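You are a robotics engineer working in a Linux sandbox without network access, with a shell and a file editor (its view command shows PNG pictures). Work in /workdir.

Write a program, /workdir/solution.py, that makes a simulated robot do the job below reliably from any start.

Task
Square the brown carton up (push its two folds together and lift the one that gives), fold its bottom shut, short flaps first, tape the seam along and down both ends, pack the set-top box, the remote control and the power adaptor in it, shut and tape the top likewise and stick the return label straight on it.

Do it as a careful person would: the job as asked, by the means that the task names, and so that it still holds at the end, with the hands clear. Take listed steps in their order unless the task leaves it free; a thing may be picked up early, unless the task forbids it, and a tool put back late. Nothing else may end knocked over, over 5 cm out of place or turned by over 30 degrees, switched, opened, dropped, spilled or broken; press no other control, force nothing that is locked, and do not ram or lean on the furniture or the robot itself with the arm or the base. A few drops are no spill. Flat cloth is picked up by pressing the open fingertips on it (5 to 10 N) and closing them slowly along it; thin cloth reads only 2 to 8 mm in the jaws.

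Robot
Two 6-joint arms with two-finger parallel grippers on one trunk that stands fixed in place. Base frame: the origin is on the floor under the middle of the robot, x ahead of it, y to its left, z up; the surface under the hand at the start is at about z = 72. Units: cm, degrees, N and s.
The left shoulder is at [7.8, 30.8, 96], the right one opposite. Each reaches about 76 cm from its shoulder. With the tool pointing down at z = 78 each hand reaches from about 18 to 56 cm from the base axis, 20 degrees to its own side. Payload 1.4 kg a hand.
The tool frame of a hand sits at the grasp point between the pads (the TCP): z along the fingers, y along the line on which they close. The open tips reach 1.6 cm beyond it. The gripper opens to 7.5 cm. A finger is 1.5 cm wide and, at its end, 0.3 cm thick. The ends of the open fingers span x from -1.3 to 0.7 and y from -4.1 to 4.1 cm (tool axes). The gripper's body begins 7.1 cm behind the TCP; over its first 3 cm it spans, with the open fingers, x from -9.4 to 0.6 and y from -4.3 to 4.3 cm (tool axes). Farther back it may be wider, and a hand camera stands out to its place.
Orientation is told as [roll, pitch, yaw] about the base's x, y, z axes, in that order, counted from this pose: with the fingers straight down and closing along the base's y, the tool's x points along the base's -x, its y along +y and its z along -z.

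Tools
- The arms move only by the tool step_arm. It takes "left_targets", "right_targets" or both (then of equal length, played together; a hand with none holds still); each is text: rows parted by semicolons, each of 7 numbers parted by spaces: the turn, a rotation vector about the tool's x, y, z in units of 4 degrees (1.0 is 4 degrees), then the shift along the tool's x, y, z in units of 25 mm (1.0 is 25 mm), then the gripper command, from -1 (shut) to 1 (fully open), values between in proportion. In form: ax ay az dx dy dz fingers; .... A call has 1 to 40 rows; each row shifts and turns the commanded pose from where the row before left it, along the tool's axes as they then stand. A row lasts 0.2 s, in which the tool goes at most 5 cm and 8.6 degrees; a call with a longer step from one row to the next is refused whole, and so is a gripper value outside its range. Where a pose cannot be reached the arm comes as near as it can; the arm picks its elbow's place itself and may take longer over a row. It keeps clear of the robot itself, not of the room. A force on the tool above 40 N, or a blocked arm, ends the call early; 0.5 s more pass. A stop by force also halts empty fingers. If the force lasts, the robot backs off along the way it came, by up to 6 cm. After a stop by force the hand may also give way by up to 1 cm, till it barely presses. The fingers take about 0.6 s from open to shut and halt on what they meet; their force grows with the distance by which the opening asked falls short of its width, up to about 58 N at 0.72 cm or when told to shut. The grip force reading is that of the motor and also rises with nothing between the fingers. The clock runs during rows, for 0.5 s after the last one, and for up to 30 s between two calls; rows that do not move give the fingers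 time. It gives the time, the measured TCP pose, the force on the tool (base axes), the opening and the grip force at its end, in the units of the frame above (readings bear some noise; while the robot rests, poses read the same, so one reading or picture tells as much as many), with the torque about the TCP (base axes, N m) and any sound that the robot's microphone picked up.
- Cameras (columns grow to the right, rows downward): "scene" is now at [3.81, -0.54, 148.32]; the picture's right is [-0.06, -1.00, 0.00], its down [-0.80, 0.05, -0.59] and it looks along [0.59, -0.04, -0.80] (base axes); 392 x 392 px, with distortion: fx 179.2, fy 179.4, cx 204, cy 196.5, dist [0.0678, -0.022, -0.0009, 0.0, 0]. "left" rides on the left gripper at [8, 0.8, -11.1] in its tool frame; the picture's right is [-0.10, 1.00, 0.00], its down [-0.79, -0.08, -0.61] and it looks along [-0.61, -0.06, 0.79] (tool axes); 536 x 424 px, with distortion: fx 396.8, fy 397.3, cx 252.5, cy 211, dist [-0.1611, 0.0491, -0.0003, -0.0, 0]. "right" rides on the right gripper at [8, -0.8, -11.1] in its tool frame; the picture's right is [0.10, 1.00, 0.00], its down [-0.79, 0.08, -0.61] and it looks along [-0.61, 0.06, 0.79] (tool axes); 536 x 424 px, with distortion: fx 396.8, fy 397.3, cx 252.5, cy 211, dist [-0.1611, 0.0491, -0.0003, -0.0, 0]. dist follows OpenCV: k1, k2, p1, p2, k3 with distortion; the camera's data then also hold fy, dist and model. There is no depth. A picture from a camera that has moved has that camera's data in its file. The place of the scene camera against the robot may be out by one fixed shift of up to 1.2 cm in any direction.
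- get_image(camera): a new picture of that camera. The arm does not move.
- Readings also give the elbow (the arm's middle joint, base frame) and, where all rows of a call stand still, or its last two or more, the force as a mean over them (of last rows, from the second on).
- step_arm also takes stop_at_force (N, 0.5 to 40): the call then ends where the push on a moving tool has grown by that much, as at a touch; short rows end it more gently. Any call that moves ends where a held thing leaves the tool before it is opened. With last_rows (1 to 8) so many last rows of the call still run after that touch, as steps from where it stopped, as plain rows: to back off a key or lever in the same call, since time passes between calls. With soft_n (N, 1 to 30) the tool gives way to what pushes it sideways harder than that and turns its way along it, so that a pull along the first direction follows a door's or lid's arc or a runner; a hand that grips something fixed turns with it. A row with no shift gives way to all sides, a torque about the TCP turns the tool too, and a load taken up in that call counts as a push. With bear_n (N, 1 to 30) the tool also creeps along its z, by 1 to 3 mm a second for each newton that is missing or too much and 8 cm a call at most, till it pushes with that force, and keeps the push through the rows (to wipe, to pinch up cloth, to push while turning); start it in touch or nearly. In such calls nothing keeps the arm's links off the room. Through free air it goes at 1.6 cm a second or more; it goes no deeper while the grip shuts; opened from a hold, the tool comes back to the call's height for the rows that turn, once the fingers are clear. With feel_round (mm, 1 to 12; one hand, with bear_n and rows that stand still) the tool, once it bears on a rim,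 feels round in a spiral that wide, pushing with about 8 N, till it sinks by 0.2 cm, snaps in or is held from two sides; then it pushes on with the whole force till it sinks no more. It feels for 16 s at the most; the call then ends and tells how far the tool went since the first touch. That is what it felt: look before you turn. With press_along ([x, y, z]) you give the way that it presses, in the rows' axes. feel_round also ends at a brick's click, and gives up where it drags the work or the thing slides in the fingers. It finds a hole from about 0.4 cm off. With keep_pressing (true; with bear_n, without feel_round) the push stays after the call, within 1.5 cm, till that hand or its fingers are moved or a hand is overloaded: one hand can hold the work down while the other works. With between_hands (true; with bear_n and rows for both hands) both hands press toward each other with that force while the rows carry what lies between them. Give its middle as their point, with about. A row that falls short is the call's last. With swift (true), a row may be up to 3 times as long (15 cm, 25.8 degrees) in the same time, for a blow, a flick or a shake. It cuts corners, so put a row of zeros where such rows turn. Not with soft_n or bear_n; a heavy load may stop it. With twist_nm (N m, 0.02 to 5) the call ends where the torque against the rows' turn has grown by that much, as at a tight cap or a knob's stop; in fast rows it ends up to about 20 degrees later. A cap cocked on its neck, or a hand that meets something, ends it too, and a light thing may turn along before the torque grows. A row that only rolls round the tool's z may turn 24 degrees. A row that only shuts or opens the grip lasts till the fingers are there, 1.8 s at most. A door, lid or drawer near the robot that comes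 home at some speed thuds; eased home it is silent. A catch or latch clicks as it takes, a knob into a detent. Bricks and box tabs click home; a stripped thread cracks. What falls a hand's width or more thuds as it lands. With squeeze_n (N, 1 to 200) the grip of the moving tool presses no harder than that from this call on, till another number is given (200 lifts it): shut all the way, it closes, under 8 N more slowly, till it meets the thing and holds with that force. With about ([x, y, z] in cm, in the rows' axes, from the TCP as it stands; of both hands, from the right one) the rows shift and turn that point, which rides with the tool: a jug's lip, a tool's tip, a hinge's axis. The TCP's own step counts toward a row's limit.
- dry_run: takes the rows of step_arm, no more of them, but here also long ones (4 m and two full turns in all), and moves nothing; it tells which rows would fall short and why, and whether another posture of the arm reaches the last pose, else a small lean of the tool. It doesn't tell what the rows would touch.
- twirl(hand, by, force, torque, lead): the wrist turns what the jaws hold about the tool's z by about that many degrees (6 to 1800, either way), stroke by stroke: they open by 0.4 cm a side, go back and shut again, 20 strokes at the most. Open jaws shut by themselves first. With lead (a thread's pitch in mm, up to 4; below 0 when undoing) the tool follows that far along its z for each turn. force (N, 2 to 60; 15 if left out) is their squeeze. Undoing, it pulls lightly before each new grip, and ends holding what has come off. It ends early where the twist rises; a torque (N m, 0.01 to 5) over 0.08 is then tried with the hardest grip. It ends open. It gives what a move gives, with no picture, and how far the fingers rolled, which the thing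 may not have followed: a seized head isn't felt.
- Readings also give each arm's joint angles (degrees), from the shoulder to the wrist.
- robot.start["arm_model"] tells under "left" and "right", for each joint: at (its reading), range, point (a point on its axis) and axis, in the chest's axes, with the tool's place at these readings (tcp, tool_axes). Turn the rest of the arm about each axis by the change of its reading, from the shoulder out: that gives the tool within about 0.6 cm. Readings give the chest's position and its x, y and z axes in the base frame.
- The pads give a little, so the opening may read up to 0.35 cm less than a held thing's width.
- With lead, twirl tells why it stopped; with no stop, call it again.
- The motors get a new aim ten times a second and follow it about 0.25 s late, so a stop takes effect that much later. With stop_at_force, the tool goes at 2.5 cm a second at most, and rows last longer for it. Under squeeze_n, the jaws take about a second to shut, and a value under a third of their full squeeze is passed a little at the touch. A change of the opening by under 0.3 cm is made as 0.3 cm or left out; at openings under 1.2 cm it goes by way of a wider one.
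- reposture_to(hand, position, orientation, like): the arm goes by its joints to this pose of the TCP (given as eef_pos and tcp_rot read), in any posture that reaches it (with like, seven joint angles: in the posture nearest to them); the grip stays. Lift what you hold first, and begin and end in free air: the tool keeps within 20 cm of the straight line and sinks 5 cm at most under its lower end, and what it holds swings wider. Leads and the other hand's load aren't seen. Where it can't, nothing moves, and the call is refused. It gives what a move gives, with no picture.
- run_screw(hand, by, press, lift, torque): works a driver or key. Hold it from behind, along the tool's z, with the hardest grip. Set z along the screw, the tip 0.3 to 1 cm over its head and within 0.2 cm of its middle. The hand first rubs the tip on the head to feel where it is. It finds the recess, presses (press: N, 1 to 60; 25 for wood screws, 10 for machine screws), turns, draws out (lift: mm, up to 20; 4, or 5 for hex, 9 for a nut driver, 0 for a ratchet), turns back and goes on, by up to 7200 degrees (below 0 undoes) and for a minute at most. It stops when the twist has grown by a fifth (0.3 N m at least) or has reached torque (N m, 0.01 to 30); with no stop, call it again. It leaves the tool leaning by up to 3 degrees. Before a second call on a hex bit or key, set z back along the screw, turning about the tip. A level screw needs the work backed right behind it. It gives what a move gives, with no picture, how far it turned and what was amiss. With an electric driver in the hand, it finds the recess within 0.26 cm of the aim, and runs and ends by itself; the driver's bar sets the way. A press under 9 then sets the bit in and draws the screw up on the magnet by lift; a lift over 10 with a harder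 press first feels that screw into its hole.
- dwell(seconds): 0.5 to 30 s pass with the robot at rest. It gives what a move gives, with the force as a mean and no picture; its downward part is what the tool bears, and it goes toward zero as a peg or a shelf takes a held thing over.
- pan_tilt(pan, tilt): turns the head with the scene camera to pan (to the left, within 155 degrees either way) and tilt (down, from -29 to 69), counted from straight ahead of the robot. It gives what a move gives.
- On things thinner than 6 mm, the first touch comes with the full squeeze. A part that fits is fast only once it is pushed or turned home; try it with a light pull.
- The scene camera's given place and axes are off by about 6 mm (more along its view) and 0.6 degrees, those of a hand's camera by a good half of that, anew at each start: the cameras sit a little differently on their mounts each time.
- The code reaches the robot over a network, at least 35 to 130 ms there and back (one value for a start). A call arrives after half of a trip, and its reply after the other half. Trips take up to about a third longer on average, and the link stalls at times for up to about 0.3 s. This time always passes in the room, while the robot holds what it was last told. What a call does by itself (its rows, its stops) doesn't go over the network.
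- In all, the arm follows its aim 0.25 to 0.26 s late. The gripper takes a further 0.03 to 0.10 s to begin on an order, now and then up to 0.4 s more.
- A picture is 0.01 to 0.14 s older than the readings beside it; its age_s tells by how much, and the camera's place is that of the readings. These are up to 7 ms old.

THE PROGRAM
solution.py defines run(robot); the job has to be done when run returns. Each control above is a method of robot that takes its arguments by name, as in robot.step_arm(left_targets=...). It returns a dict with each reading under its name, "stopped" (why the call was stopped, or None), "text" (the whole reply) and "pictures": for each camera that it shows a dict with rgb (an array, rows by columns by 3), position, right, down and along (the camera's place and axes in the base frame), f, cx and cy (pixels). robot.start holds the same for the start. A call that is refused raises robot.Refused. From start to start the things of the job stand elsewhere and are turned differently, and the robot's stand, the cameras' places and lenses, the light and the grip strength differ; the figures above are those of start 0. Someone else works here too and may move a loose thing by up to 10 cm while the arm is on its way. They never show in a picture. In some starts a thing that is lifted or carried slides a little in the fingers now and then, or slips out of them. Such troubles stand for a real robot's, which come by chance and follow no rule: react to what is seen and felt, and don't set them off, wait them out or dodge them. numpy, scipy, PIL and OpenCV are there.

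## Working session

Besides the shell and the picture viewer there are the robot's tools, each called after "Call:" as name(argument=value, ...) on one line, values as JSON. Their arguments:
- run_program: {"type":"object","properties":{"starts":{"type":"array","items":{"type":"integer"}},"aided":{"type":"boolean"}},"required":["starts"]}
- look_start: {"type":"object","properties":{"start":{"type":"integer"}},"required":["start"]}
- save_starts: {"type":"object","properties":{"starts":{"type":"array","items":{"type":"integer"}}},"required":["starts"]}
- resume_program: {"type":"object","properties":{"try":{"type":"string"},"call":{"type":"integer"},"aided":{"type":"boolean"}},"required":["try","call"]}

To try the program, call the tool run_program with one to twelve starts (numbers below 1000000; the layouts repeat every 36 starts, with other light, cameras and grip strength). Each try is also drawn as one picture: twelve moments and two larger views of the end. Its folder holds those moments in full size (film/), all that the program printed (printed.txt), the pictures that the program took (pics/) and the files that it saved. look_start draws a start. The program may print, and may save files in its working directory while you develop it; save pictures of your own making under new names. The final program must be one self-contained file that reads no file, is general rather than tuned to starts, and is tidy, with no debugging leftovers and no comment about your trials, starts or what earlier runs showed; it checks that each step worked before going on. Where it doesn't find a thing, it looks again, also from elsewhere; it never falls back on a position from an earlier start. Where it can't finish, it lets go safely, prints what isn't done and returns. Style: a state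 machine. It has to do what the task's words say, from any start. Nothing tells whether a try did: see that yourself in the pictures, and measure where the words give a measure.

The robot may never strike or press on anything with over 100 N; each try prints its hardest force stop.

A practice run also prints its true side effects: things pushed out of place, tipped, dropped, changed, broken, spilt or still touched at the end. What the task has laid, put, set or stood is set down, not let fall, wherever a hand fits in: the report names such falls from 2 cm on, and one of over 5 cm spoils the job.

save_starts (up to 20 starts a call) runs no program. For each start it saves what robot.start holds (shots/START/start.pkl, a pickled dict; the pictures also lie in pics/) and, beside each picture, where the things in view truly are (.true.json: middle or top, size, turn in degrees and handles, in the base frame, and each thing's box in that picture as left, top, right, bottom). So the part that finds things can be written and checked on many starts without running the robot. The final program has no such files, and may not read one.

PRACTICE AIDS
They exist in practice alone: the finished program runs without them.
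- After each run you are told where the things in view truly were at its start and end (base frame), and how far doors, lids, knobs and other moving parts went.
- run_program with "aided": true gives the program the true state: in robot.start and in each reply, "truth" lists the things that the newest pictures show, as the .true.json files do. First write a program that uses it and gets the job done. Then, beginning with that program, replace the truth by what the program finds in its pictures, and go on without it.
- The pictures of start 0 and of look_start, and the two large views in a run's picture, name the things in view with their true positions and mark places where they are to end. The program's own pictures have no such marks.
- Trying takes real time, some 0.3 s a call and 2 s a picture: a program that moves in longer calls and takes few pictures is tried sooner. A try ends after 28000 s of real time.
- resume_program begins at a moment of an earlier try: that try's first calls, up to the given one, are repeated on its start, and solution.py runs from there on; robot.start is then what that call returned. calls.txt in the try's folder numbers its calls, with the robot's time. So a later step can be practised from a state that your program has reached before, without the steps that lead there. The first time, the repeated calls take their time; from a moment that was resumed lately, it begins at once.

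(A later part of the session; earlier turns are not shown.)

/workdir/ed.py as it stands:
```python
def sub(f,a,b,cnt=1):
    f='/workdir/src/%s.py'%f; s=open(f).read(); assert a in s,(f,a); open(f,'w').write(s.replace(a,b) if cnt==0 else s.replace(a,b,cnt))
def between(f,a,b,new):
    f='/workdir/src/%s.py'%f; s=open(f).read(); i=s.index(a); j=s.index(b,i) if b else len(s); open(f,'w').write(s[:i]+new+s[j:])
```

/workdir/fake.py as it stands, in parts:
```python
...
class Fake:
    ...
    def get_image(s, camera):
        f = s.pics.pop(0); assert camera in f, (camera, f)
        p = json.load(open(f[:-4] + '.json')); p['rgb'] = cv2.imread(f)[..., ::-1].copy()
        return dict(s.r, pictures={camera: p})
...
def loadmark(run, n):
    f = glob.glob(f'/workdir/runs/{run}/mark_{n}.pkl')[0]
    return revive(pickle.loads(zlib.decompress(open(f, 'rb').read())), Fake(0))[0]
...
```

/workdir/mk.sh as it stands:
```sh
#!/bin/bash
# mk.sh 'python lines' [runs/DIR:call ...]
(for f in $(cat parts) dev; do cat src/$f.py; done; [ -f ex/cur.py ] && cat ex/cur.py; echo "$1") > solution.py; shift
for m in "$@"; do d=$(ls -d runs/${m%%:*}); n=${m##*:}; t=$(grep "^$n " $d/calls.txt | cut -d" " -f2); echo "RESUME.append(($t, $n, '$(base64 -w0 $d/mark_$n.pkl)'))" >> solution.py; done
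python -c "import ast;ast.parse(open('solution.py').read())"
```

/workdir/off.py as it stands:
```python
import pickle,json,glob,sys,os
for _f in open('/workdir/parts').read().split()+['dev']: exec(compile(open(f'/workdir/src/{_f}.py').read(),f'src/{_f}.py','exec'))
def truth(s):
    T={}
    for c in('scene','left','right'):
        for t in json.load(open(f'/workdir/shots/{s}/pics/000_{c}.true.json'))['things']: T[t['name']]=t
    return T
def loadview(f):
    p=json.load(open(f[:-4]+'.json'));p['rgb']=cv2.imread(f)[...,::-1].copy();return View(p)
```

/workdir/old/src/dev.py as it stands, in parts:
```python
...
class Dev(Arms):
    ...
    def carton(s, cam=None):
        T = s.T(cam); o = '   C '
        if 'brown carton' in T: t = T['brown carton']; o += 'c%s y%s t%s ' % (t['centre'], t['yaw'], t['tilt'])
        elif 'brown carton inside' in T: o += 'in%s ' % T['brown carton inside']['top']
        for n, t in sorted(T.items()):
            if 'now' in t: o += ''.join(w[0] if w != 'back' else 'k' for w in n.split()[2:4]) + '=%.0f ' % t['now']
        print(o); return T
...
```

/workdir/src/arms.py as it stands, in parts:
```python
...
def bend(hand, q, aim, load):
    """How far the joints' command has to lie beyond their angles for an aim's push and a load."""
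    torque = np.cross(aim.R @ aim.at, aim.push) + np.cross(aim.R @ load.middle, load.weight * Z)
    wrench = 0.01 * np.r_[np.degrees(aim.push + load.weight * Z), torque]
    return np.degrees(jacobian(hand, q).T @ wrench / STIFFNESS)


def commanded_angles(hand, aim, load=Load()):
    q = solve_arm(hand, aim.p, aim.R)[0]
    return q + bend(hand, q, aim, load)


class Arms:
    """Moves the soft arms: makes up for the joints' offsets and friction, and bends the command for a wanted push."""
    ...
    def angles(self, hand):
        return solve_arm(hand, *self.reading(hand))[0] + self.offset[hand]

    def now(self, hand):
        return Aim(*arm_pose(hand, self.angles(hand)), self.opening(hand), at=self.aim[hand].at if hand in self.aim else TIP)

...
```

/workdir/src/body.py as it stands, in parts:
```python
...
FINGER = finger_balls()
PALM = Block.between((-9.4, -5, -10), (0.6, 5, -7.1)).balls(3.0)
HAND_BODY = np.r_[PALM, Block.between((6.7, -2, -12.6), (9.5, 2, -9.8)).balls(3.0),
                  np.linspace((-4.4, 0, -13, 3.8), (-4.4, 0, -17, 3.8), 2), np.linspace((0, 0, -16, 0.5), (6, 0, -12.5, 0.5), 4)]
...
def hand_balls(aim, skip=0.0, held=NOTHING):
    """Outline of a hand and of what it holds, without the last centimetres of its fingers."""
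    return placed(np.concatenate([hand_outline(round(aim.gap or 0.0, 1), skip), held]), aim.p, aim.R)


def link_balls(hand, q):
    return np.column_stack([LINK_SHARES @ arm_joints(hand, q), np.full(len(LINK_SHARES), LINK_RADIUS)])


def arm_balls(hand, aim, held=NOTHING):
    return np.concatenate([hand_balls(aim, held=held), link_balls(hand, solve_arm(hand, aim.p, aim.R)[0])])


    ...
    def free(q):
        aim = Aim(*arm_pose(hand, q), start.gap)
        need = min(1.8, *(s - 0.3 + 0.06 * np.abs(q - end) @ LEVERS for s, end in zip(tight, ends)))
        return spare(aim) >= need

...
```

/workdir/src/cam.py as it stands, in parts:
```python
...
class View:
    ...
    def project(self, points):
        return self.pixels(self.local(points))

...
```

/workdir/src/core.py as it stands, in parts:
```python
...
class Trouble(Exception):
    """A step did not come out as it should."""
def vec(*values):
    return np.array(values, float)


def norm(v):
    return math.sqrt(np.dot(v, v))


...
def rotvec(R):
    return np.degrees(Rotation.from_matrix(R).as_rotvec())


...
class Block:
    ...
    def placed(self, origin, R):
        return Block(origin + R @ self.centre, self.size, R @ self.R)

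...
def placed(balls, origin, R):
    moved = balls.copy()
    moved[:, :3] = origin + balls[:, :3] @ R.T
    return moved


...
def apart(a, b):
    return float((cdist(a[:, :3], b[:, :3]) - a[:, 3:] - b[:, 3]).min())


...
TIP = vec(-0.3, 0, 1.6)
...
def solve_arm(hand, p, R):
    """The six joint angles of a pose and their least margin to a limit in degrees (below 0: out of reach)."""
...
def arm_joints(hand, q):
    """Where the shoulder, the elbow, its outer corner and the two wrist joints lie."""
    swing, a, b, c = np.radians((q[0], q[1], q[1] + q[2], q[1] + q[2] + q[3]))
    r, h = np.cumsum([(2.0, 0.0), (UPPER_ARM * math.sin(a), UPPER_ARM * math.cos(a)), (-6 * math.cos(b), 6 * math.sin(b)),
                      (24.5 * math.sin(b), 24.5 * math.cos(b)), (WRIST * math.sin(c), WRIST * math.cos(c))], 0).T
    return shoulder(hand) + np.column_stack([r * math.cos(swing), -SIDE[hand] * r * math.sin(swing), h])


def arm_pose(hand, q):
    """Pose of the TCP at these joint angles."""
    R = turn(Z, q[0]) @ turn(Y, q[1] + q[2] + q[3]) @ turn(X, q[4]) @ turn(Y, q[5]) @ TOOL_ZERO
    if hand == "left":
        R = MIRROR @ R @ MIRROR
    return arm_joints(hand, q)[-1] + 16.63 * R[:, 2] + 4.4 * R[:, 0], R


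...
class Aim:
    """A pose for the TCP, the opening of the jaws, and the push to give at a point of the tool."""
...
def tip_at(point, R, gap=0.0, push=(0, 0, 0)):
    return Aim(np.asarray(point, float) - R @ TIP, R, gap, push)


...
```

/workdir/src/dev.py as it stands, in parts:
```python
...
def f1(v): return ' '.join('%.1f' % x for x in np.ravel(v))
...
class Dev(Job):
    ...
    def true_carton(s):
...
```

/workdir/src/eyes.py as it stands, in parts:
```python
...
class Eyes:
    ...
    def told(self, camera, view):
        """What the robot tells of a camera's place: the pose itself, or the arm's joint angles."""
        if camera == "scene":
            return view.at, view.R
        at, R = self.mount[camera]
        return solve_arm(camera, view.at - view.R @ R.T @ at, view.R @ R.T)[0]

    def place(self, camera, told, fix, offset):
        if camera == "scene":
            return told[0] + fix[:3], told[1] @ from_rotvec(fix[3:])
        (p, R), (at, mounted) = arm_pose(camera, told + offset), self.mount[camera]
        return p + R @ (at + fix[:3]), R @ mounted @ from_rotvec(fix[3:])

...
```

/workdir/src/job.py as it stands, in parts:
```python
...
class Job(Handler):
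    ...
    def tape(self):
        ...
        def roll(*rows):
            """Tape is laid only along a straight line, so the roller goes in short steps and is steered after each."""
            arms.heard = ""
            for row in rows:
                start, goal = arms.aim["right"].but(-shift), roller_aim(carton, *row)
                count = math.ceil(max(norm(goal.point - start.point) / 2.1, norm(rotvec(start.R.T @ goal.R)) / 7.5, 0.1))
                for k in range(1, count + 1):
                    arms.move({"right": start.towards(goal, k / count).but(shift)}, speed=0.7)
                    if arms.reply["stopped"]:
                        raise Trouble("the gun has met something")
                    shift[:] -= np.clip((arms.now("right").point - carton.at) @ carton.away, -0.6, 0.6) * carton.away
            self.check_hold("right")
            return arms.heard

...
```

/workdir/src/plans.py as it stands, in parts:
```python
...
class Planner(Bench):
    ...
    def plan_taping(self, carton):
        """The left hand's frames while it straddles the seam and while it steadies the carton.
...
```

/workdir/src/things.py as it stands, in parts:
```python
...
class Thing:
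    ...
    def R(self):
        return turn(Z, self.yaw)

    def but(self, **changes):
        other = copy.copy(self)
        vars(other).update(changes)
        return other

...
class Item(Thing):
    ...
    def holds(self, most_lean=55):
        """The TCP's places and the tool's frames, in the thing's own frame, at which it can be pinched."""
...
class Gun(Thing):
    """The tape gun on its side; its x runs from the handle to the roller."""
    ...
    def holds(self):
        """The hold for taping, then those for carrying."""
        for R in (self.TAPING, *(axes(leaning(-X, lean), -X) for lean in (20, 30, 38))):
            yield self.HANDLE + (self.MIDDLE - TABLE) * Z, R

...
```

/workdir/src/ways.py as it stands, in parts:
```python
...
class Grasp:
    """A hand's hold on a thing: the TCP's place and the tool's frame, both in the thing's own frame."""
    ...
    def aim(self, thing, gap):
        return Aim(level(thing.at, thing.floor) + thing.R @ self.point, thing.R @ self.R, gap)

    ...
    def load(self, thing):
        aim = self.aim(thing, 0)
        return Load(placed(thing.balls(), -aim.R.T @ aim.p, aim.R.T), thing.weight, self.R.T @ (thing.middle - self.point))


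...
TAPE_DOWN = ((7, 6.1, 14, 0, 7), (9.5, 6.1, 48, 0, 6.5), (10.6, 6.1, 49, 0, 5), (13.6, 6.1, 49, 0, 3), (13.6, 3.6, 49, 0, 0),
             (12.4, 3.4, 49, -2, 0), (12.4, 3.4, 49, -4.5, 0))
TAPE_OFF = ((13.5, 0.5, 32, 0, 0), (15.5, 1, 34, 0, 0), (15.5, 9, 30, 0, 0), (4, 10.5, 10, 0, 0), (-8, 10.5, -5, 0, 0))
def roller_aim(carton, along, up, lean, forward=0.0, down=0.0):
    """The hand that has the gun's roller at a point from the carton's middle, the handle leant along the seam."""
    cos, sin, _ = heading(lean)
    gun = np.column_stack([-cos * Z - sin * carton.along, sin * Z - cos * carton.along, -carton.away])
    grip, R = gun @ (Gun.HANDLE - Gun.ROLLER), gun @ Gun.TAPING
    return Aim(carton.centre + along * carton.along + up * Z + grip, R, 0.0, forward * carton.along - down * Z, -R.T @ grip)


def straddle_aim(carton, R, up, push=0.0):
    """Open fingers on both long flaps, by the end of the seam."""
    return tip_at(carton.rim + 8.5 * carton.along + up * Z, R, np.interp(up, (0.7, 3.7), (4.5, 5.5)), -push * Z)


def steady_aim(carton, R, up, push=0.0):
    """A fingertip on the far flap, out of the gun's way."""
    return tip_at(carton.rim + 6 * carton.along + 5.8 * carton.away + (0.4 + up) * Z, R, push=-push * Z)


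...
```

Call:
run_program(starts=[4], aided=true)

```text
start 4: the program ran to its end; ended at 72 s after 262 calls; force stops 0; side effects: none; picture: runs/129_start4/film.png
truly, at the start (base frame, cm): brown carton middle [49.0, -8.7, 72.2], turned -90.0 degrees; set-top box middle [35.7, 9.8, 73.4], turned -129.0 degrees; brown carton inside top [44.8, -8.7, 79.8], turned -90.0 degrees; remote control middle [52.6, 22.4, 73.0], turned 11.0 degrees; power adaptor middle [46.5, 7.4, 73.5], turned -59.0 degrees; return label middle [63.8, 12.8, 79.5], turned -90.0 degrees; brown carton front bottom flap middle [40.4, -8.7, 72.2], turned to 0.0 degrees (shut 90.0, open 0.0); brown carton left bottom flap middle [40.8, -5.2, 72.8], turned to 0.0 degrees (shut 90.0, open 0.0); brown carton back bottom flap middle [40.4, -23.7, 73.1], turned to 0.0 degrees (shut 90.0, open 0.0); brown carton left wall middle [49.0, -5.2, 72.8], turned to 2.0 degrees (shut 90.0, open 0.0); brown carton back wall middle [49.0, -23.7, 73.1], turned to 178.0 degrees (shut 90.0, open 0.0); brown carton front top flap middle [57.6, -8.7, 72.2], turned to 0.0 degrees (shut 90.0, open 0.0); brown carton left top flap middle [57.2, -5.2, 72.8], turned to 0.0 degrees (shut 90.0, open 0.0); brown carton back top flap middle [57.6, -23.7, 73.1], turned to 0.0 degrees (shut 90.0, open 0.0); blue tape gun middle [53.4, -46.8, 74.9], turned 10.0 degrees; label feeder middle [67.1, 12.8, 75.7], turned -90.0 degrees
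truly, at the end (base frame, cm): brown carton middle [49.0, -8.7, 72.2], turned -90.0 degrees; set-top box middle [35.7, 9.8, 73.4], turned -129.0 degrees; brown carton inside top [44.8, -8.7, 79.8], turned -90.0 degrees; remote control middle [52.6, 22.4, 73.0], turned 11.0 degrees; power adaptor middle [46.5, 7.4, 73.5], turned -59.0 degrees; return label middle [63.8, 12.8, 79.5], turned -90.0 degrees; brown carton left wall middle [49.0, -5.2, 72.8], turned to 2.0 degrees (shut 90.0, open 0.0); brown carton left bottom flap middle [40.8, -5.2, 72.8], turned to 0.0 degrees (shut 90.0, open 0.0); brown carton front bottom flap middle [40.4, -8.7, 72.2], turned to 0.0 degrees (shut 90.0, open 0.0); brown carton left top flap middle [57.2, -5.2, 72.8], turned to 0.0 degrees (shut 90.0, open 0.0); brown carton front top flap middle [57.6, -8.7, 72.2], turned to 0.0 degrees (shut 90.0, open 0.0); brown carton back wall middle [49.0, -23.7, 73.1], turned to 178.0 degrees (shut 90.0, open 0.0); brown carton back bottom flap middle [40.4, -23.7, 73.1], turned to 0.0 degrees (shut 90.0, open 0.0); label feeder middle [67.1, 12.8, 75.7], turned -90.0 degrees; brown carton back top flap middle [57.6, -23.7, 73.1], turned to 0.0 degrees (shut 90.0, open 0.0); carton leaflet middle [86.9, -19.2, 85.3], turned -90.0 degrees
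truly, parts that move: brown carton front bottom flap turns from 90 (shut) to 0 (open) degrees: 0 at the start, 0 to 0 on the way, 0 at the end; brown carton left bottom flap turns from 90 (shut) to 0 (open) degrees: 0 at the start, 0 to 0 on the way, 0 at the end; brown carton back bottom flap turns from 90 (shut) to 0 (open) degrees: 0 at the start, 0 to 0 on the way, 0 at the end; brown carton left wall turns from 90 (shut) to 0 (open) degrees: 2 at the start, 2 to 2 on the way, 2 at the end; brown carton back wall turns from 90 (shut) to 0 (open) degrees: 178 at the start, 178 to 178 on the way, 178 at the end; brown carton front top flap turns from 90 (shut) to 0 (open) degrees: 0 at the start, 0 to 0 on the way, 0 at the end; brown carton left top flap turns from 90 (shut) to 0 (open) degrees: 0 at the start, 0 to 0 on the way, 0 at the end; brown carton back top flap turns from 90 (shut) to 0 (open) degrees: 0 at the start, 0 to 0 on the way, 0 at the end
every row is in reach
right hand would fall short: row 32, 33, 34, 35, 36, 37, 38, 39 (row 32: the arm would meet the other arm; short by 0.7 cm and 0.0 degrees; no clear posture reaches the last pose from here; it does with the tool turned by [1.0, 2.0, 15.0] degrees about the base axes)
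```

```bash
cd /workdir && rm ex/cur.py; ./mk.sh ""; cat > /tmp/t.py <<'E'
from fake import *
import re
D=pickle.load(open('runs/129_start4/dry.pkl','rb')); rows=[]; free=[]
def seg(a,b,n=12): return np.linspace(a,b,n)
def feats(ql,qr):
    J=arm_joints('left',ql); p,R=arm_pose('right',qr); pl,Rl=arm_pose('left',ql)
    tip=p+R@TIP; H=placed(HAND_BODY,p,R); F=hand_balls(Aim(p,R,2.2))[:2*len(FINGER)]; LH=hand_balls(Aim(pl,Rl,2.2))
    d=lambda pts,a,b: cdist(np.atleast_2d(pts)[:,:3],seg(a,b,30)).min()
    return [d(tip,J[0],J[1]),d(tip,J[1],J[2]),d(tip,J[2],J[3]),d(F,J[0],J[1]),d(F,J[2],J[3]),d(H[:len(PALM)],J[0],J[1]),d(H[:len(PALM)],J[2],J[3]),d(H[len(PALM):len(PALM)+12],J[0],J[1]),apart(hand_balls(Aim(p,R,2.2)),LH)]
other=0
for ql,qs,t in D:
    m=re.search(r'right hand would fall short.*?\(row (\d+): the arm would meet the other arm; short by ([\d.]+)',t)
    if t.startswith('every'): free.append(feats(ql,qs[-1]))
    elif m and int(m[1])>6 and 'left hand' not in t: rows.append(feats(ql,qs[int(m[1])-2]))
    else: other+=1
rows=np.array(rows); free=np.array(free); print(len(rows),len(free),other)
print('tipU tipE tipF finU finF palmU palmF camU hands')
for q in (0,10,50,90,100): print(q,np.percentile(rows,q,axis=0).round(1))
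print('free min',free.min(0).round(1))
print(rows[:14].round(1))
Q,b=pickle.load(open('runs/128_start4/q.pkl','rb')); print('case',np.round(feats(Q['left'],Q['right']),1))
E
python - < /tmp/t.py
```

```text
188 72 0
tipU tipE tipF finU finF palmU palmF camU hands
0 [ 7.9  7.9  3.9  5.1  3.1  4.9  3.6 12.  -1.3]
10 [14.2 13.8  5.   7.7  3.8  7.3  5.6 15.1  2.2]
50 [21.6 20.9  6.5 11.4  5.1 11.1  8.5 19.3  6. ]
90 [28.2 26.9 10.4 18.3  8.2 17.6 10.3 24.8 11.2]
100 [34.8 32.6 13.8 24.6 10.3 23.5 14.8 31.7 17.4]
free min [12.4 11.   4.6  6.1  3.5  4.7  4.2 11.   1.7]
[[26.7 26.7  6.3 16.7  5.1 16.   9.2 23.5  2.2]
 [18.  18.   7.9  8.5  6.7  8.4  9.  16.2  9.9]
 [21.7 21.7  9.1 11.2  3.8 10.4  4.4 16.9  3. ]
 [16.8 16.8 13.1  6.2  6.2  5.4  5.8 12.   9.4]
 [27.8 27.8 10.7 16.5  4.9 14.8  5.6 21.1 -0.6]
 [23.  21.5  4.6 13.9  3.7 13.4  9.1 22.2  7.1]
 [18.9 18.5  5.9  9.8  5.5  9.4  9.5 17.6  9.3]
 [17.7 17.6  7.   9.4  5.8  9.4  9.4 18.6  9.6]
 [27.1 26.9  5.8 15.9  5.2 14.5  7.7 21.8  1.6]
 [26.5 25.9  5.4 16.9  4.9 16.3  9.6 23.   4.5]
 [22.9 22.9  9.9 12.   4.5 10.3  4.7 15.6  2.2]
 [18.7 18.2  5.9 11.4  5.5 11.2  9.  20.2  9.9]
 [23.8 22.6  5.4 15.1  4.6 14.8  9.8 21.8  4.5]
 [22.4 18.7 10.  13.1  4.  12.6  5.3 19.1  6.7]]
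case [11.  10.4  8.9  9.5  8.4 12.9 13.  20.6 18.2]
```

```bash
cd /workdir && cat > /tmp/t.py <<'E'
from fake import *
gun=Grasp("right",*next(Gun().holds())).load(Gun())
Q,b=pickle.load(open('runs/128_start4/q.pkl','rb'))
G=placed(gun.balls,*b['right']); L=link_balls('left',Q['left']); D=cdist(G[:,:3],L[:,:3])-G[:,3:]-4.2; print('case',D.min(),np.unravel_index(D.argmin(),D.shape),len(L))
for run,n,ok in (('125_start2',199,0),('125_start4',203,0),('125_start7',230,0),('125_start1',195,1),('125_start5',203,1),('125_start6',215,1),('122_start0',200,1),('125_start1',530,1),('122_start0',560,1),('125_start2',513,1)):
    j=loadmark(run,n); nxt=sorted(int(f.split('_')[-1][:-4]) for f in glob.glob(f'/workdir/runs/{run}/mark_*.pkl')); c=loadmark(run,[k for k in nxt if k>n][0]).carton; j.carton=c
    st,sd,sp=j.plan_taping(c); M=np.array([c.along,c.away,Z])
    ql=commanded_angles('left',steady_aim(c,sd,0,16)); L=link_balls('left',ql)
    o=[]
    for row in TAPE_DOWN+((12.4,.3,49,-4.5,1),(12.4,.3,36,-4,1))+TAPE_OFF[:2]:
        qr=commanded_angles('right',roller_aim(c,*row),gun); o.append('%.1f'%apart(placed(gun.balls,*arm_pose('right',qr)),L))
    print(ok,run,n,'@',f1(c.at[:2]),'%.0f'%c.yaw,'sp%.1f'%sp,*o)
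E
python - < /tmp/t.py
```

```text
case 2.8967938830580486 (np.int64(1), np.int64(3)) 10
0 125_start2 199 @ 45.8 -14.2 133 sp1.0 16.5 8.4 8.2 7.8 7.7 7.8 7.7 7.5 9.6 10.0 8.7
0 125_start4 203 @ 45.9 -14.0 133 sp1.1 15.8 8.1 7.9 7.5 7.4 7.5 7.4 7.3 9.3 9.7 8.4
0 125_start7 230 @ 46.6 -14.1 135 sp1.3 15.1 7.9 7.6 7.3 7.2 7.3 7.3 7.3 9.3 9.6 8.4
1 125_start1 195 @ 45.0 -14.8 133 sp1.2 15.9 8.5 8.3 7.9 7.8 7.9 7.8 7.6 9.6 10.0 8.8
1 125_start5 203 @ 41.2 -20.5 120 sp0.4 16.9 7.6 7.1 6.2 5.6 5.8 5.8 5.3 8.9 9.7 7.9
1 125_start6 215 @ 45.1 -14.1 132 sp1.0 16.5 8.0 7.8 7.5 7.3 7.4 7.3 6.9 9.1 9.5 8.3
1 122_start0 200 @ 45.0 -18.7 127 sp0.6 17.1 9.1 8.7 7.9 7.5 7.8 7.7 7.0 10.6 10.3 9.3
1 125_start1 530 @ 45.0 -14.8 132 sp0.6 17.1 8.4 7.9 7.3 6.9 7.1 7.3 7.6 9.6 9.2 8.5
1 122_start0 560 @ 44.8 -14.6 137 sp1.1 11.7 7.8 7.5 6.9 6.7 7.6 8.3 9.1 7.4 5.7 5.9
1 125_start2 513 @ 45.0 -15.1 131 sp0.3 17.7 8.1 7.2 5.9 6.0 6.9 7.7 9.2 9.3 9.0 7.6
```

```bash
cd /workdir && cat > /tmp/e.py <<'E'
from ed import *
sub('ways','''    return tip_at(carton.rim + 8.5 * carton.along + up * Z, R, np.interp(up, (0.7, 3.7), (4.5, 5.5)), -push * Z)''',
'''    return tip_at(carton.rim + (6.8 - 0.05 * push) * carton.along + up * Z, R, np.interp(up, (0.7, 3.4), (4.8, 6.8)), -push * Z)''')
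E
python - < /tmp/e.py
cat > ex/roll.py <<'E'
_play = Arms.play
def play(a, steps, *x, **k):
    r = _play(a, steps, *x, **k)
    j = JOB[0] if JOB else None
    if j and j.name == 'tape' and 'right' in j.held and norm(a.aim['right'].at - TIP) > 5:
        c = j.carton; M = np.array([c.along, c.away, Z]); h = a.now('right'); g = h.R @ Gun.TAPING.T
        if 'right' in steps and (h.point - c.centre) @ c.along > -14.5:
            e = M @ rotvec(h.R @ a.aim['right'].R.T)
            print('%.1f %.1f %.1f>%.1f r%.0f,%.0f' % (*(M @ (h.point - c.centre))[[0, 2, 1]], (a.aim['right'].point - c.centre) @ c.away, e[0], e[2]), end=' | ')
        elif 'left' in steps and len(steps['left']) > 1:
            a.robot.get_image(camera='scene'); print('\nL[%s]' % f1(M @ (a.now('left').tip - c.rim)), j.true_carton().split(' e')[-1], end=' ')
    return r
Arms.play = play
JOB = []
_step = Dev.step
def step(s, st): JOB[:] = [s]; return _step(s, st)
Dev.step = step
E
cp ex/roll.py ex/cur.py; sed -i 's/                    if arms.reply\["stopped"\]:/                    if arms.reply["stopped"] or "out of reach" in arms.reply["text"]:/' src/job.py; ./mk.sh "STOP_AT=['check_tape']" 125_start4:203; python - <<'E'
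from fake import *
for run,n in (('125_start4',203),('125_start2',513),('122_start0',200)):
    j=loadmark(run,n); c=j.carton; st,sd,sp=j.plan_taping(c); gun=Grasp("right",*next(j.gun.holds())).load(j.gun)
    print(sp,[round(apart(arm_balls('left',straddle_aim(c,st,up)),arm_balls('right',roller_aim(c,al,6.1,0),gun.balls)),1) for al in (1,0,-1,-2) for up in (.5,4)])
E
```

```text
1.0466101122320755 [3.6, 4.5, 4.5, 5.3, 5.4, 6.2, 6.4, 7.0]
1.1757343092299974 [3.6, 4.5, 4.5, 5.3, 5.4, 6.2, 6.4, 7.0]
0.5668016984979802 [3.6, 4.5, 4.5, 5.3, 5.4, 6.2, 6.4, 7.0]
```

Call:
resume_program(try="125_start4", call=203, aided=true)

```text
start 4: the program ran to its end; ended at 438 s after 67 calls; force stops 0; side effects: rt carton back bottom is still touched; rt gun is still touched; picture: runs/130_start4/film.png
truly, at the start (base frame, cm): brown carton middle [49.0, -8.7, 72.2], turned -90.0 degrees; set-top box middle [35.7, 9.8, 73.4], turned -129.0 degrees; brown carton inside top [44.8, -8.7, 79.8], turned -90.0 degrees; remote control middle [52.6, 22.4, 73.0], turned 11.0 degrees; power adaptor middle [46.5, 7.4, 73.5], turned -59.0 degrees; return label middle [63.8, 12.8, 79.5], turned -90.0 degrees; brown carton front bottom flap middle [40.4, -8.7, 72.2], turned to 0.0 degrees (shut 90.0, open 0.0); brown carton left bottom flap middle [40.8, -5.2, 72.8], turned to 0.0 degrees (shut 90.0, open 0.0); brown carton back bottom flap middle [40.4, -23.7, 73.1], turned to 0.0 degrees (shut 90.0, open 0.0); brown carton left wall middle [49.0, -5.2, 72.8], turned to 2.0 degrees (shut 90.0, open 0.0); brown carton back wall middle [49.0, -23.7, 73.1], turned to 178.0 degrees (shut 90.0, open 0.0); brown carton front top flap middle [57.6, -8.7, 72.2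], turned to 0.0 degrees (shut 90.0, open 0.0); brown carton left top flap middle [57.2, -5.2, 72.8], turned to 0.0 degrees (shut 90.0, open 0.0); brown carton back top flap middle [57.6, -23.7, 73.1], turned to 0.0 degrees (shut 90.0, open 0.0); blue tape gun middle [53.4, -46.8, 74.9], turned 10.0 degrees; label feeder middle [67.1, 12.8, 75.7], turned -90.0 degrees
truly, at the end (base frame, cm): brown carton middle [41.1, -19.2, 84.4], turned -45.0 degrees; brown carton inside top [46.6, -13.8, 88.6], turned -45.0 degrees; brown carton left bottom flap middle [41.5, -8.9, 88.8], turned to 90.3 degrees (shut 90.0, open 0.0); blue tape gun middle [35.5, -3.0, 103.9], turned -56.0 degrees; brown carton back bottom flap middle [49.8, -11.5, 89.2], turned to 90.3 degrees (shut 90.0, open 0.0); brown carton front bottom flap middle [43.8, -16.5, 89.2], turned to 90.3 degrees (shut 90.0, open 0.0); brown carton right bottom flap middle [52.1, -19.1, 88.8], turned to 90.7 degrees (shut 90.0, open 0.0); brown carton right wall middle [54.7, -21.9, 84.4], turned to 87.4 degrees (shut 90.0, open 0.0); brown carton right top flap middle [54.7, -22.0, 76.2], turned to -0.0 degrees (shut 90.0, open 0.0)
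truly, parts that move: brown carton front bottom flap turns from 90 (shut) to 0 (open) degrees: 0 at the start, 0 to 90.3 on the way, 90.3 at the end; brown carton left bottom flap turns from 90 (shut) to 0 (open) degrees: 0 at the start, 0 to 90.3 on the way, 90.3 at the end; brown carton back bottom flap turns from 90 (shut) to 0 (open) degrees: 0 at the start, 0 to 90.3 on the way, 90.3 at the end; brown carton left wall turns from 90 (shut) to 0 (open) degrees: 2 at the start, 2 to 87.5 on the way, 87.4 at the end; brown carton back wall turns from 90 (shut) to 0 (open) degrees: 178 at the start, 92.6 to 178 on the way, 92.6 at the end; brown carton front top flap turns from 90 (shut) to 0 (open) degrees: 0 at the start, -0.9 to 1.9 on the way, -0.9 at the end; brown carton left top flap turns from 90 (shut) to 0 (open) degrees: 0 at the start, 0 to 0 on the way, -0 at the end; brown carton back top flap turns from 90 (shut) to 0 (open) degrees: 0 at the start, 0 to 1.3 on the way, 1 at the end

L[7.0 -0.2 7.4] [-0.2 0.2 0.0 1.7] w87/90 f90,-,53,53 
L[6.7 0.2 6.0] [0.7 0.6 0.0 -1.9] w87/90 f90,91,53,53 
L[7.5 0.1 -0.1] [0.7 0.4 0.0 -0.7] w87/90 f90,91,90,90 -12.7 0.3 -0.2>0.0 r1,0 | -12.6 0.4 0.0>0.2 r0,-1 | -12.2 0.3 0.0>0.2 r0,-0 | -12.2 0.3 0.0>0.1 r0,-0 | -12.1 0.3 0.0>0.1 r0,-0 | -12.2 2.0 -0.2>0.1 r1,-1 | -12.2 4.0 -0.1>0.3 r1,-1 | -12.4 4.9 0.1>0.4 r0,-1 | -11.3 6.4 -0.2>0.3 r1,-1 | -10.3 7.0 0.4>0.4 r0,-1 | -10.2 6.1 -0.2>0.1 r0,-1 | -10.3 6.0 -0.2>0.2 r1,-1 | -10.2 6.0 -0.1>0.4 r1,-1 | -10.2 5.9 -0.1>0.5 r1,-1 | -9.0 6.0 0.2>0.5 r0,-2 | -7.3 6.0 0.0>0.3 r0,-2 | -5.3 6.0 -0.0>0.3 r1,-1 | -3.6 6.0 -0.1>0.3 r1,-2 | -1.6 6.0 -0.0>0.4 r1,-2 | 0.3 6.0 0.1>0.5 r1,-1 | 
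L[7.9 0.2 3.7] [0.7 0.4 0.0 -0.7] w88/90 f90,91,90,90 
L[7.7 5.7 1.2] [0.7 0.4 0.0 -0.7] w88/90 f90,91,90,90 
L[8.4 4.8 -0.1] [0.8 0.5 0.0 -0.7] w88/90 f90,91,90,90 2.2 6.0 -0.1>0.5 r1,-1 | 4.3 6.0 -0.2>0.5 r1,-2 | 6.3 6.0 -0.2>0.7 r1,-1 | 7.0 6.0 -0.4>0.8 r2,-1 | 7.5 6.0 0.0>1.1 r2,-1 | 7.8 6.0 0.0>1.2 r2,-1 | 8.4 6.0 -0.1>1.2 r2,-2 | 8.8 6.0 -0.2>1.3 r-0,-5 | 8.9 6.2 -0.8>1.5 r-1,-9 | #269 right the arm would meet the other arm; short by; 9.0 6.2 -1.0>-1.0 r0,0 | tape: the gun has met something
gave up
203 tape: T1 @46,-14,134 e[0.5 0.2 0.0 -0.7] w87/90 f90,91,90,90
Not done: shut and tape its bottom
```

```bash
cd /workdir && cat > /tmp/t.py <<'E'
from fake import *
j=loadmark('128_start4',[int(f.split('_')[-1][:-4]) for f in glob.glob('runs/128_start4/mark_*.pkl')][0] if False else 203)
f=sorted(glob.glob('runs/128_start4/pics/*scene.png'))[-1]; v=loadview(f); E=j.eyes; v.at,v.R=E.place('scene',E.told('scene',v),E.fix['scene'],None)
im=cv2.imread(f); S=5; im=cv2.resize((255*(im/255.)**.7).astype(np.uint8),None,fx=S,fy=S,interpolation=cv2.INTER_CUBIC); im0=im.copy()
gun=Grasp("right",*next(Gun().holds())).load(Gun())
ql=vec(26.7,63.4,31.9,74.6,40.2,-44.1)+j.arms.offset['left']; qr=vec(70.2,-4.4,129.1,-24.2,136.4,-38.4)+j.arms.offset['right']
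for B,col in ((link_balls('left',ql),(0,255,255)),(placed(gun.balls,*arm_pose('right',qr)),(255,0,255)),(placed(HAND_BODY,*arm_pose('right',qr)),(0,255,0)),(placed(HAND_BODY,*arm_pose('left',ql)),(0,128,255))):
    for b in B:
        u=(v.project(b[:3])+.5)*S; cv2.circle(im,tuple(u.astype(int)),int(max(2,b[3]*179*S/norm(b[:3]-v.at))),col,1)
u,w=((v.project(vec(33,0,100)))*S).astype(int); cv2.imwrite('v/a.png',np.hstack([x[w-330:w+330,u-330:u+330] for x in (im0,im)]))
E
python - < /tmp/t.py
```

```text
(no output)
```

View /workdir/v/a.png

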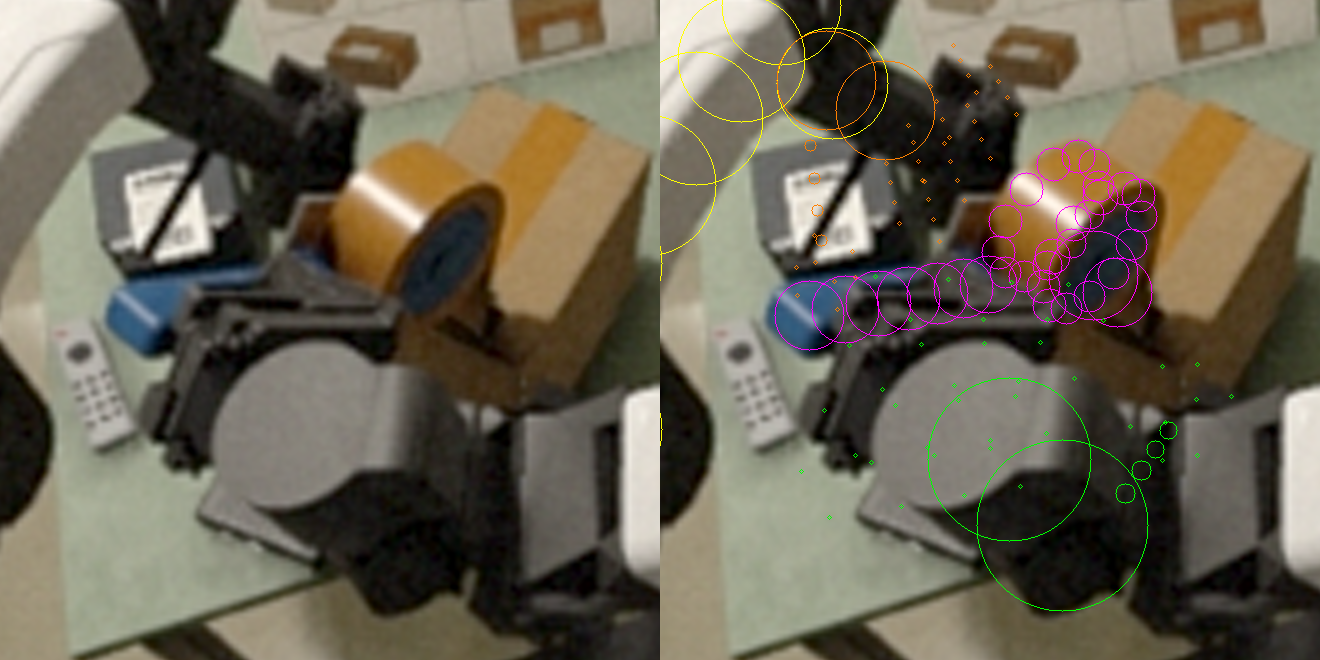

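```bash
cd /workdir && cat > /tmp/t.py <<'E'
from fake import *
j=loadmark('128_start4',203); c=j.carton.but(at=vec(45.9,-14,0),yaw=133.2)
gun=Grasp("right",*next(Gun().holds())).load(Gun())
print(j.arms.offset['right'])
for row in ((7,6.1,14,0,7),(8.5,6.1,34,0,6.5),(9,6.1,41,0,6.5),(9.5,6.1,48,0,6.5),(10.6,6.1,49,0,5),(13.6,3.6,49,0,0),(12.4,.3,49,-4.5,0)):
    a=roller_aim(c,*row).but(1.3*c.away); q=solve_arm('right',a.p,a.R)[0]; print(row,f1(q),'| bend',f1(bend('right',q,a,gun)))
qr=vec(70.2,-4.4,129.1,-24.2,136.4,-38.4)+j.arms.offset['right']; ql=vec(26.7,63.4,31.9,74.6,40.2,-44.1)+j.arms.offset['left']; print('meas',f1(qr))
M=np.array([c.along,c.away,Z]); G=placed(gun.balls,*arm_pose('right',qr)); H=hand_balls(Aim(*arm_pose('left',ql),0))
D=cdist(G[:,:3],H[:,:3])-G[:,3:]-H[:,3]; i,k=np.unravel_index(D.argmin(),D.shape); print(D.min(),i,k,len(H),M@(G[i,:3]-c.rim),M@(H[k,:3]-c.rim))
E
python - < /tmp/t.py; ls runs/128_start4/film
```

```text
[-0.11 -0.12  0.68  1.87  1.95 -0.34]
(7, 6.1, 14, 0, 7) 32.1 -15.7 122.4 -2.0 82.8 -16.3 | bend -0.0 0.6 0.7 2.4 0.1 -0.3
(8.5, 6.1, 34, 0, 6.5) 54.9 -14.8 128.7 -10.7 109.7 -30.4 | bend -0.0 0.4 0.5 1.5 -0.5 1.6
(9, 6.1, 41, 0, 6.5) 61.7 -11.8 130.6 -16.0 117.9 -35.9 | bend -0.0 0.3 0.4 1.0 -0.6 2.3
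(9.5, 6.1, 48, 0, 6.5) 67.7 -7.5 132.1 -22.4 125.1 -41.9 | bend -0.0 0.3 0.3 0.4 -0.7 2.9
(10.6, 6.1, 49, 0, 5) 70.2 -5.8 131.4 -23.2 127.8 -42.3 | bend -0.0 -0.1 -0.1 -0.8 -0.3 1.7
(13.6, 3.6, 49, 0, 0) 75.1 0.1 131.9 -28.6 132.6 -40.9 | bend 0.0 -1.3 -1.3 -3.7 1.2 -2.7
(12.4, 0.3, 49, -4.5, 0) 73.2 3.3 137.6 -37.9 130.7 -41.5 | bend -1.4 -1.1 -0.6 -1.0 5.9 -7.2
meas 70.1 -4.5 129.8 -22.3 138.3 -38.7
5.448257808982517 8 47 138 [ 8.78 -1.34  2.3 ] [6.33 6.26 0.68]
00_0s.png
01_25s.png
02_45s.png
03_69s.png
04_98s.png
05_128s.png
06_166s.png
07_214s.png
08_286s.png
09_352s.png
10_379s.png
11_432s.png
```

```bash
cd /workdir && python -c "
import cv2
im=cv2.imread('runs/128_start4/film.png'); print(im.shape); cv2.imwrite('v/a.png',im[600:,640:])"
```

```text
(1000, 1280, 3)
```

View /workdir/v/a.png

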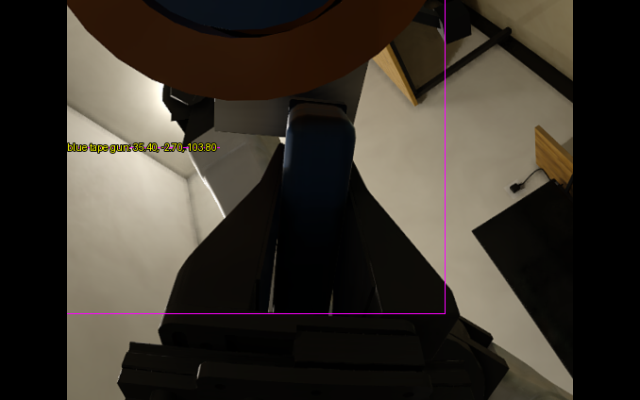

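```bash
cd /workdir && cat > /tmp/t.py <<'E'
from fake import *
fs=sorted(glob.glob('runs/128_start4/pics/*right.png')); print(fs)
ims=[cv2.imread(f)[::-1,::-1] for f in fs[-2:]]
cv2.imwrite('v/a.png',(255*(np.hstack(ims)/255.)**.7).astype(np.uint8))
E
python - < /tmp/t.py
```

```text
['runs/128_start4/pics/243_right.png', 'runs/128_start4/pics/246_right.png']
```

View /workdir/v/a.png

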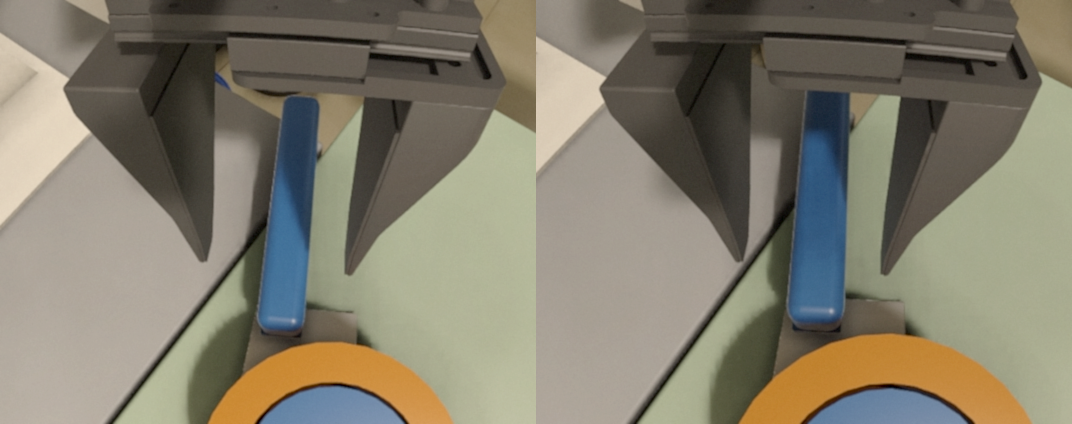

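```bash
cd /workdir && cat ex/roll.py > ex/cur.py; cat >> ex/cur.py <<'E'
_st = steady_aim
def steady_aim(carton, R, up, push=0.0):
    return _st(carton, R, 6).but(10 * carton.away + 6 * carton.along) if JOB and 'right' in JOB[0].held and norm(JOB[0].arms.aim['right'].at - TIP) > 5 else _st(carton, R, up, push)
_p2 = Arms.play
def play2(a, steps, *x, **k):
    r = _p2(a, steps, *x, **k); c = JOB[0].carton
    if 'right' in steps and norm(a.aim['right'].at - TIP) > 5 and (a.aim['right'].point - c.centre) @ c.along > 6:
        print('dq', f1(np.delete(a.reply['right_joint angles'], 2) - solve_arm('right', *a.sent['right'])[0]))
        if (a.aim['right'].point - c.centre) @ c.along > 11: JOB[0].gave_up = True; raise Trouble('probe')
    return r
Arms.play = play2
E
./mk.sh "STOP_AT=['check_tape']" 125_start4:203
```

```text
(no output)
```

Call:
resume_program(try="125_start4", call=203, aided=true)

```text
start 4: the program ran to its end; ended at 435 s after 65 calls; force stops 0; side effects: rt gun is still touched; picture: runs/131_start4/film.png
truly, at the start (base frame, cm): brown carton middle [49.0, -8.7, 72.2], turned -90.0 degrees; set-top box middle [35.7, 9.8, 73.4], turned -129.0 degrees; brown carton inside top [44.8, -8.7, 79.8], turned -90.0 degrees; remote control middle [52.6, 22.4, 73.0], turned 11.0 degrees; power adaptor middle [46.5, 7.4, 73.5], turned -59.0 degrees; return label middle [63.8, 12.8, 79.5], turned -90.0 degrees; brown carton front bottom flap middle [40.4, -8.7, 72.2], turned to 0.0 degrees (shut 90.0, open 0.0); brown carton left bottom flap middle [40.8, -5.2, 72.8], turned to 0.0 degrees (shut 90.0, open 0.0); brown carton back bottom flap middle [40.4, -23.7, 73.1], turned to 0.0 degrees (shut 90.0, open 0.0);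 brown carton left wall middle [49.0, -5.2, 72.8], turned to 2.0 degrees (shut 90.0, open 0.0); brown carton back wall middle [49.0, -23.7, 73.1], turned to 178.0 degrees (shut 90.0, open 0.0); brown carton front top flap middle [57.6, -8.7, 72.2], turned to 0.0 degrees (shut 90.0, open 0.0); brown carton left top flap middle [57.2, -5.2, 72.8], turned to 0.0 degrees (shut 90.0, open 0.0); brown carton back top flap middle [57.6, -23.7, 73.1], turned to 0.0 degrees (shut 90.0, open 0.0); blue tape gun middle [53.4, -46.8, 74.9], turned 10.0 degrees; label feeder middle [67.1, 12.8, 75.7], turned -90.0 degrees
truly, at the end (base frame, cm): brown carton middle [40.9, -19.5, 84.4], turned -45.0 degrees; brown carton inside top [46.4, -14.0, 88.6], turned -45.0 degrees; blue tape gun middle [33.0, 0.9, 101.4], turned -49.0 degrees; brown carton back bottom flap middle [49.6, -11.8, 89.2], turned to 90.3 degrees (shut 90.0, open 0.0); brown carton left bottom flap middle [41.3, -9.1, 88.8], turned to 90.2 degrees (shut 90.0, open 0.0); brown carton front bottom flap middle [43.7, -16.8, 89.2], turned to 90.2 degrees (shut 90.0, open 0.0); brown carton right bottom flap middle [51.9, -19.4, 88.8], turned to 90.8 degrees (shut 90.0, open 0.0); brown carton right wall middle [54.5, -22.2, 84.4], turned to 87.5 degrees (shut 90.0, open 0.0); brown carton right top flap middle [54.5, -22.2, 76.2], turned to -0.0 degrees (shut 90.0, open 0.0); carton leaflet middle [86.9, -19.2, 85.3], turned -90.0 degrees
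truly, parts that move: brown carton front bottom flap turns from 90 (shut) to 0 (open) degrees: 0 at the start, 0 to 90.3 on the way, 90.2 at the end; brown carton left bottom flap turns from 90 (shut) to 0 (open) degrees: 0 at the start, 0 to 90.2 on the way, 90.2 at the end; brown carton back bottom flap turns from 90 (shut) to 0 (open) degrees: 0 at the start, 0 to 90.3 on the way, 90.3 at the end; brown carton left wall turns from 90 (shut) to 0 (open) degrees: 2 at the start, 2 to 87.5 on the way, 87.5 at the end; brown carton back wall turns from 90 (shut) to 0 (open) degrees: 178 at the start, 92.6 to 178 on the way, 92.6 at the end; brown carton front top flap turns from 90 (shut) to 0 (open) degrees: 0 at the start, 0 to 0.8 on the way, 0.8 at the end; brown carton left top flap turns from 90 (shut) to 0 (open) degrees: 0 at the start, 0 to 0 on the way, -0 at the end; brown carton back top flap turns from 90 (shut) to 0 (open) degrees: 0 at the start, 0 to 1.3 on the way, 1.3 at the end

L[6.9 -0.1 7.3] [-0.2 0.2 0.0 1.7] w87/90 f90,-,53,53 
L[6.7 0.0 5.8] [0.2 0.8 0.0 -1.5] w87/90 f90,91,53,53 
L[7.7 0.0 -0.1] [0.2 0.6 0.0 -0.7] w87/90 f90,91,90,90 -13.1 0.3 -0.2>0.0 r0,0 | -13.0 0.3 0.1>0.2 r-0,-1 | -12.7 0.4 0.1>0.1 r-0,-0 | -12.7 0.4 0.0>0.0 r-0,-0 | -12.7 0.4 -0.2>0.0 r0,-0 | -12.7 2.0 -0.1>0.1 r0,-0 | -12.7 4.1 -0.1>0.3 r1,-1 | -12.8 5.0 0.0>0.4 r0,-1 | -11.7 6.6 -0.0>0.3 r1,-0 | -11.0 6.9 0.3>0.4 r-0,-0 | -10.8 6.1 -0.3>0.0 r1,-1 | -10.8 5.9 -0.2>0.3 r1,-1 | -10.8 5.9 0.0>0.6 r1,-1 | -10.9 5.8 0.1>0.5 r1,-1 | -9.7 5.9 0.3>0.5 r0,-1 | -7.8 5.9 -0.1>0.2 r0,-1 | -6.1 5.9 0.1>0.2 r0,-1 | -4.1 5.9 -0.1>0.1 r0,-1 | -2.3 5.9 -0.1>0.3 r1,-1 | -0.3 5.9 -0.1>0.4 r1,-1 | 
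L[7.9 0.1 3.9] [0.2 0.6 0.0 -0.7] w88/90 f90,91,90,90 
L[9.2 17.7 3.8] [0.2 0.6 0.0 -0.7] w88/90 f90,91,90,90 1.9 5.9 -0.1>0.4 r1,-1 | 3.8 6.0 -0.2>0.5 r1,-1 | 5.9 6.0 -0.1>0.7 r1,-1 | dq -0.2 -1.0 -1.8 -0.8 0.1 0.4
6.5 6.0 -0.2>0.7 r1,-1 | dq -0.1 -1.1 -1.7 -0.7 0.3 -0.0
6.9 6.0 -0.2>1.0 r2,-1 | dq 0.0 -2.1 -1.7 0.1 0.6 -0.9
7.2 6.0 -0.1>1.2 r2,-1 | dq 0.2 -2.3 -1.6 0.6 1.2 -1.6
7.9 6.0 0.0>1.4 r2,-1 | dq 0.5 -1.9 -1.5 1.1 1.8 -2.0
8.5 6.1 0.1>1.4 r2,-1 | dq 0.4 -1.9 -1.3 1.8 1.6 -2.1
9.7 6.1 0.1>1.3 r2,-1 | dq 0.5 -1.7 0.5 2.6 0.9 -1.3
12.2 4.1 -0.1>1.2 r3,0 | dq 0.5 -0.3 1.3 3.3 -1.1 1.8
tape: probe
gave up
203 tape: T1 @46,-14,134 e[0.2 0.6 0.0 -0.7] w88/90 f90,91,90,90
Not done: shut and tape its bottom
```

```bash
cd /workdir && cat > ex/cur.py <<'E'
_play = Arms.play
def play(a, steps, *x, **k):
    r = _play(a, steps, *x, **k); j = JOB[0]; c = j.carton; M = np.array([c.along, c.away, Z])
    if 'right' in steps and norm(a.aim['right'].at - TIP) > 5 and (a.aim['right'].point - c.centre) @ c.along > 7.6:
        a.robot.get_image(camera='left'); a.robot.get_image(camera='scene')
        print('R', f1(M @ (a.now('right').point - c.rim)), 'L', f1(M @ (a.now('left').tip - c.rim)), 'qL', f1(a.angles('left')), 'FL', f1(M @ a.reply['left_force']), 'FR', f1(M @ a.reply['right_force']), 'TR', f1(10 * M @ a.reply['right_ft_torque']))
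    return r
Arms.play = play
JOB = []
_step = Dev.step
def step(s, st): JOB[:] = [s]; return _step(s, st)
Dev.step = step
E
./mk.sh "STOP_AT=['check_tape']" 125_start4:203
```

```text
(no output)
```

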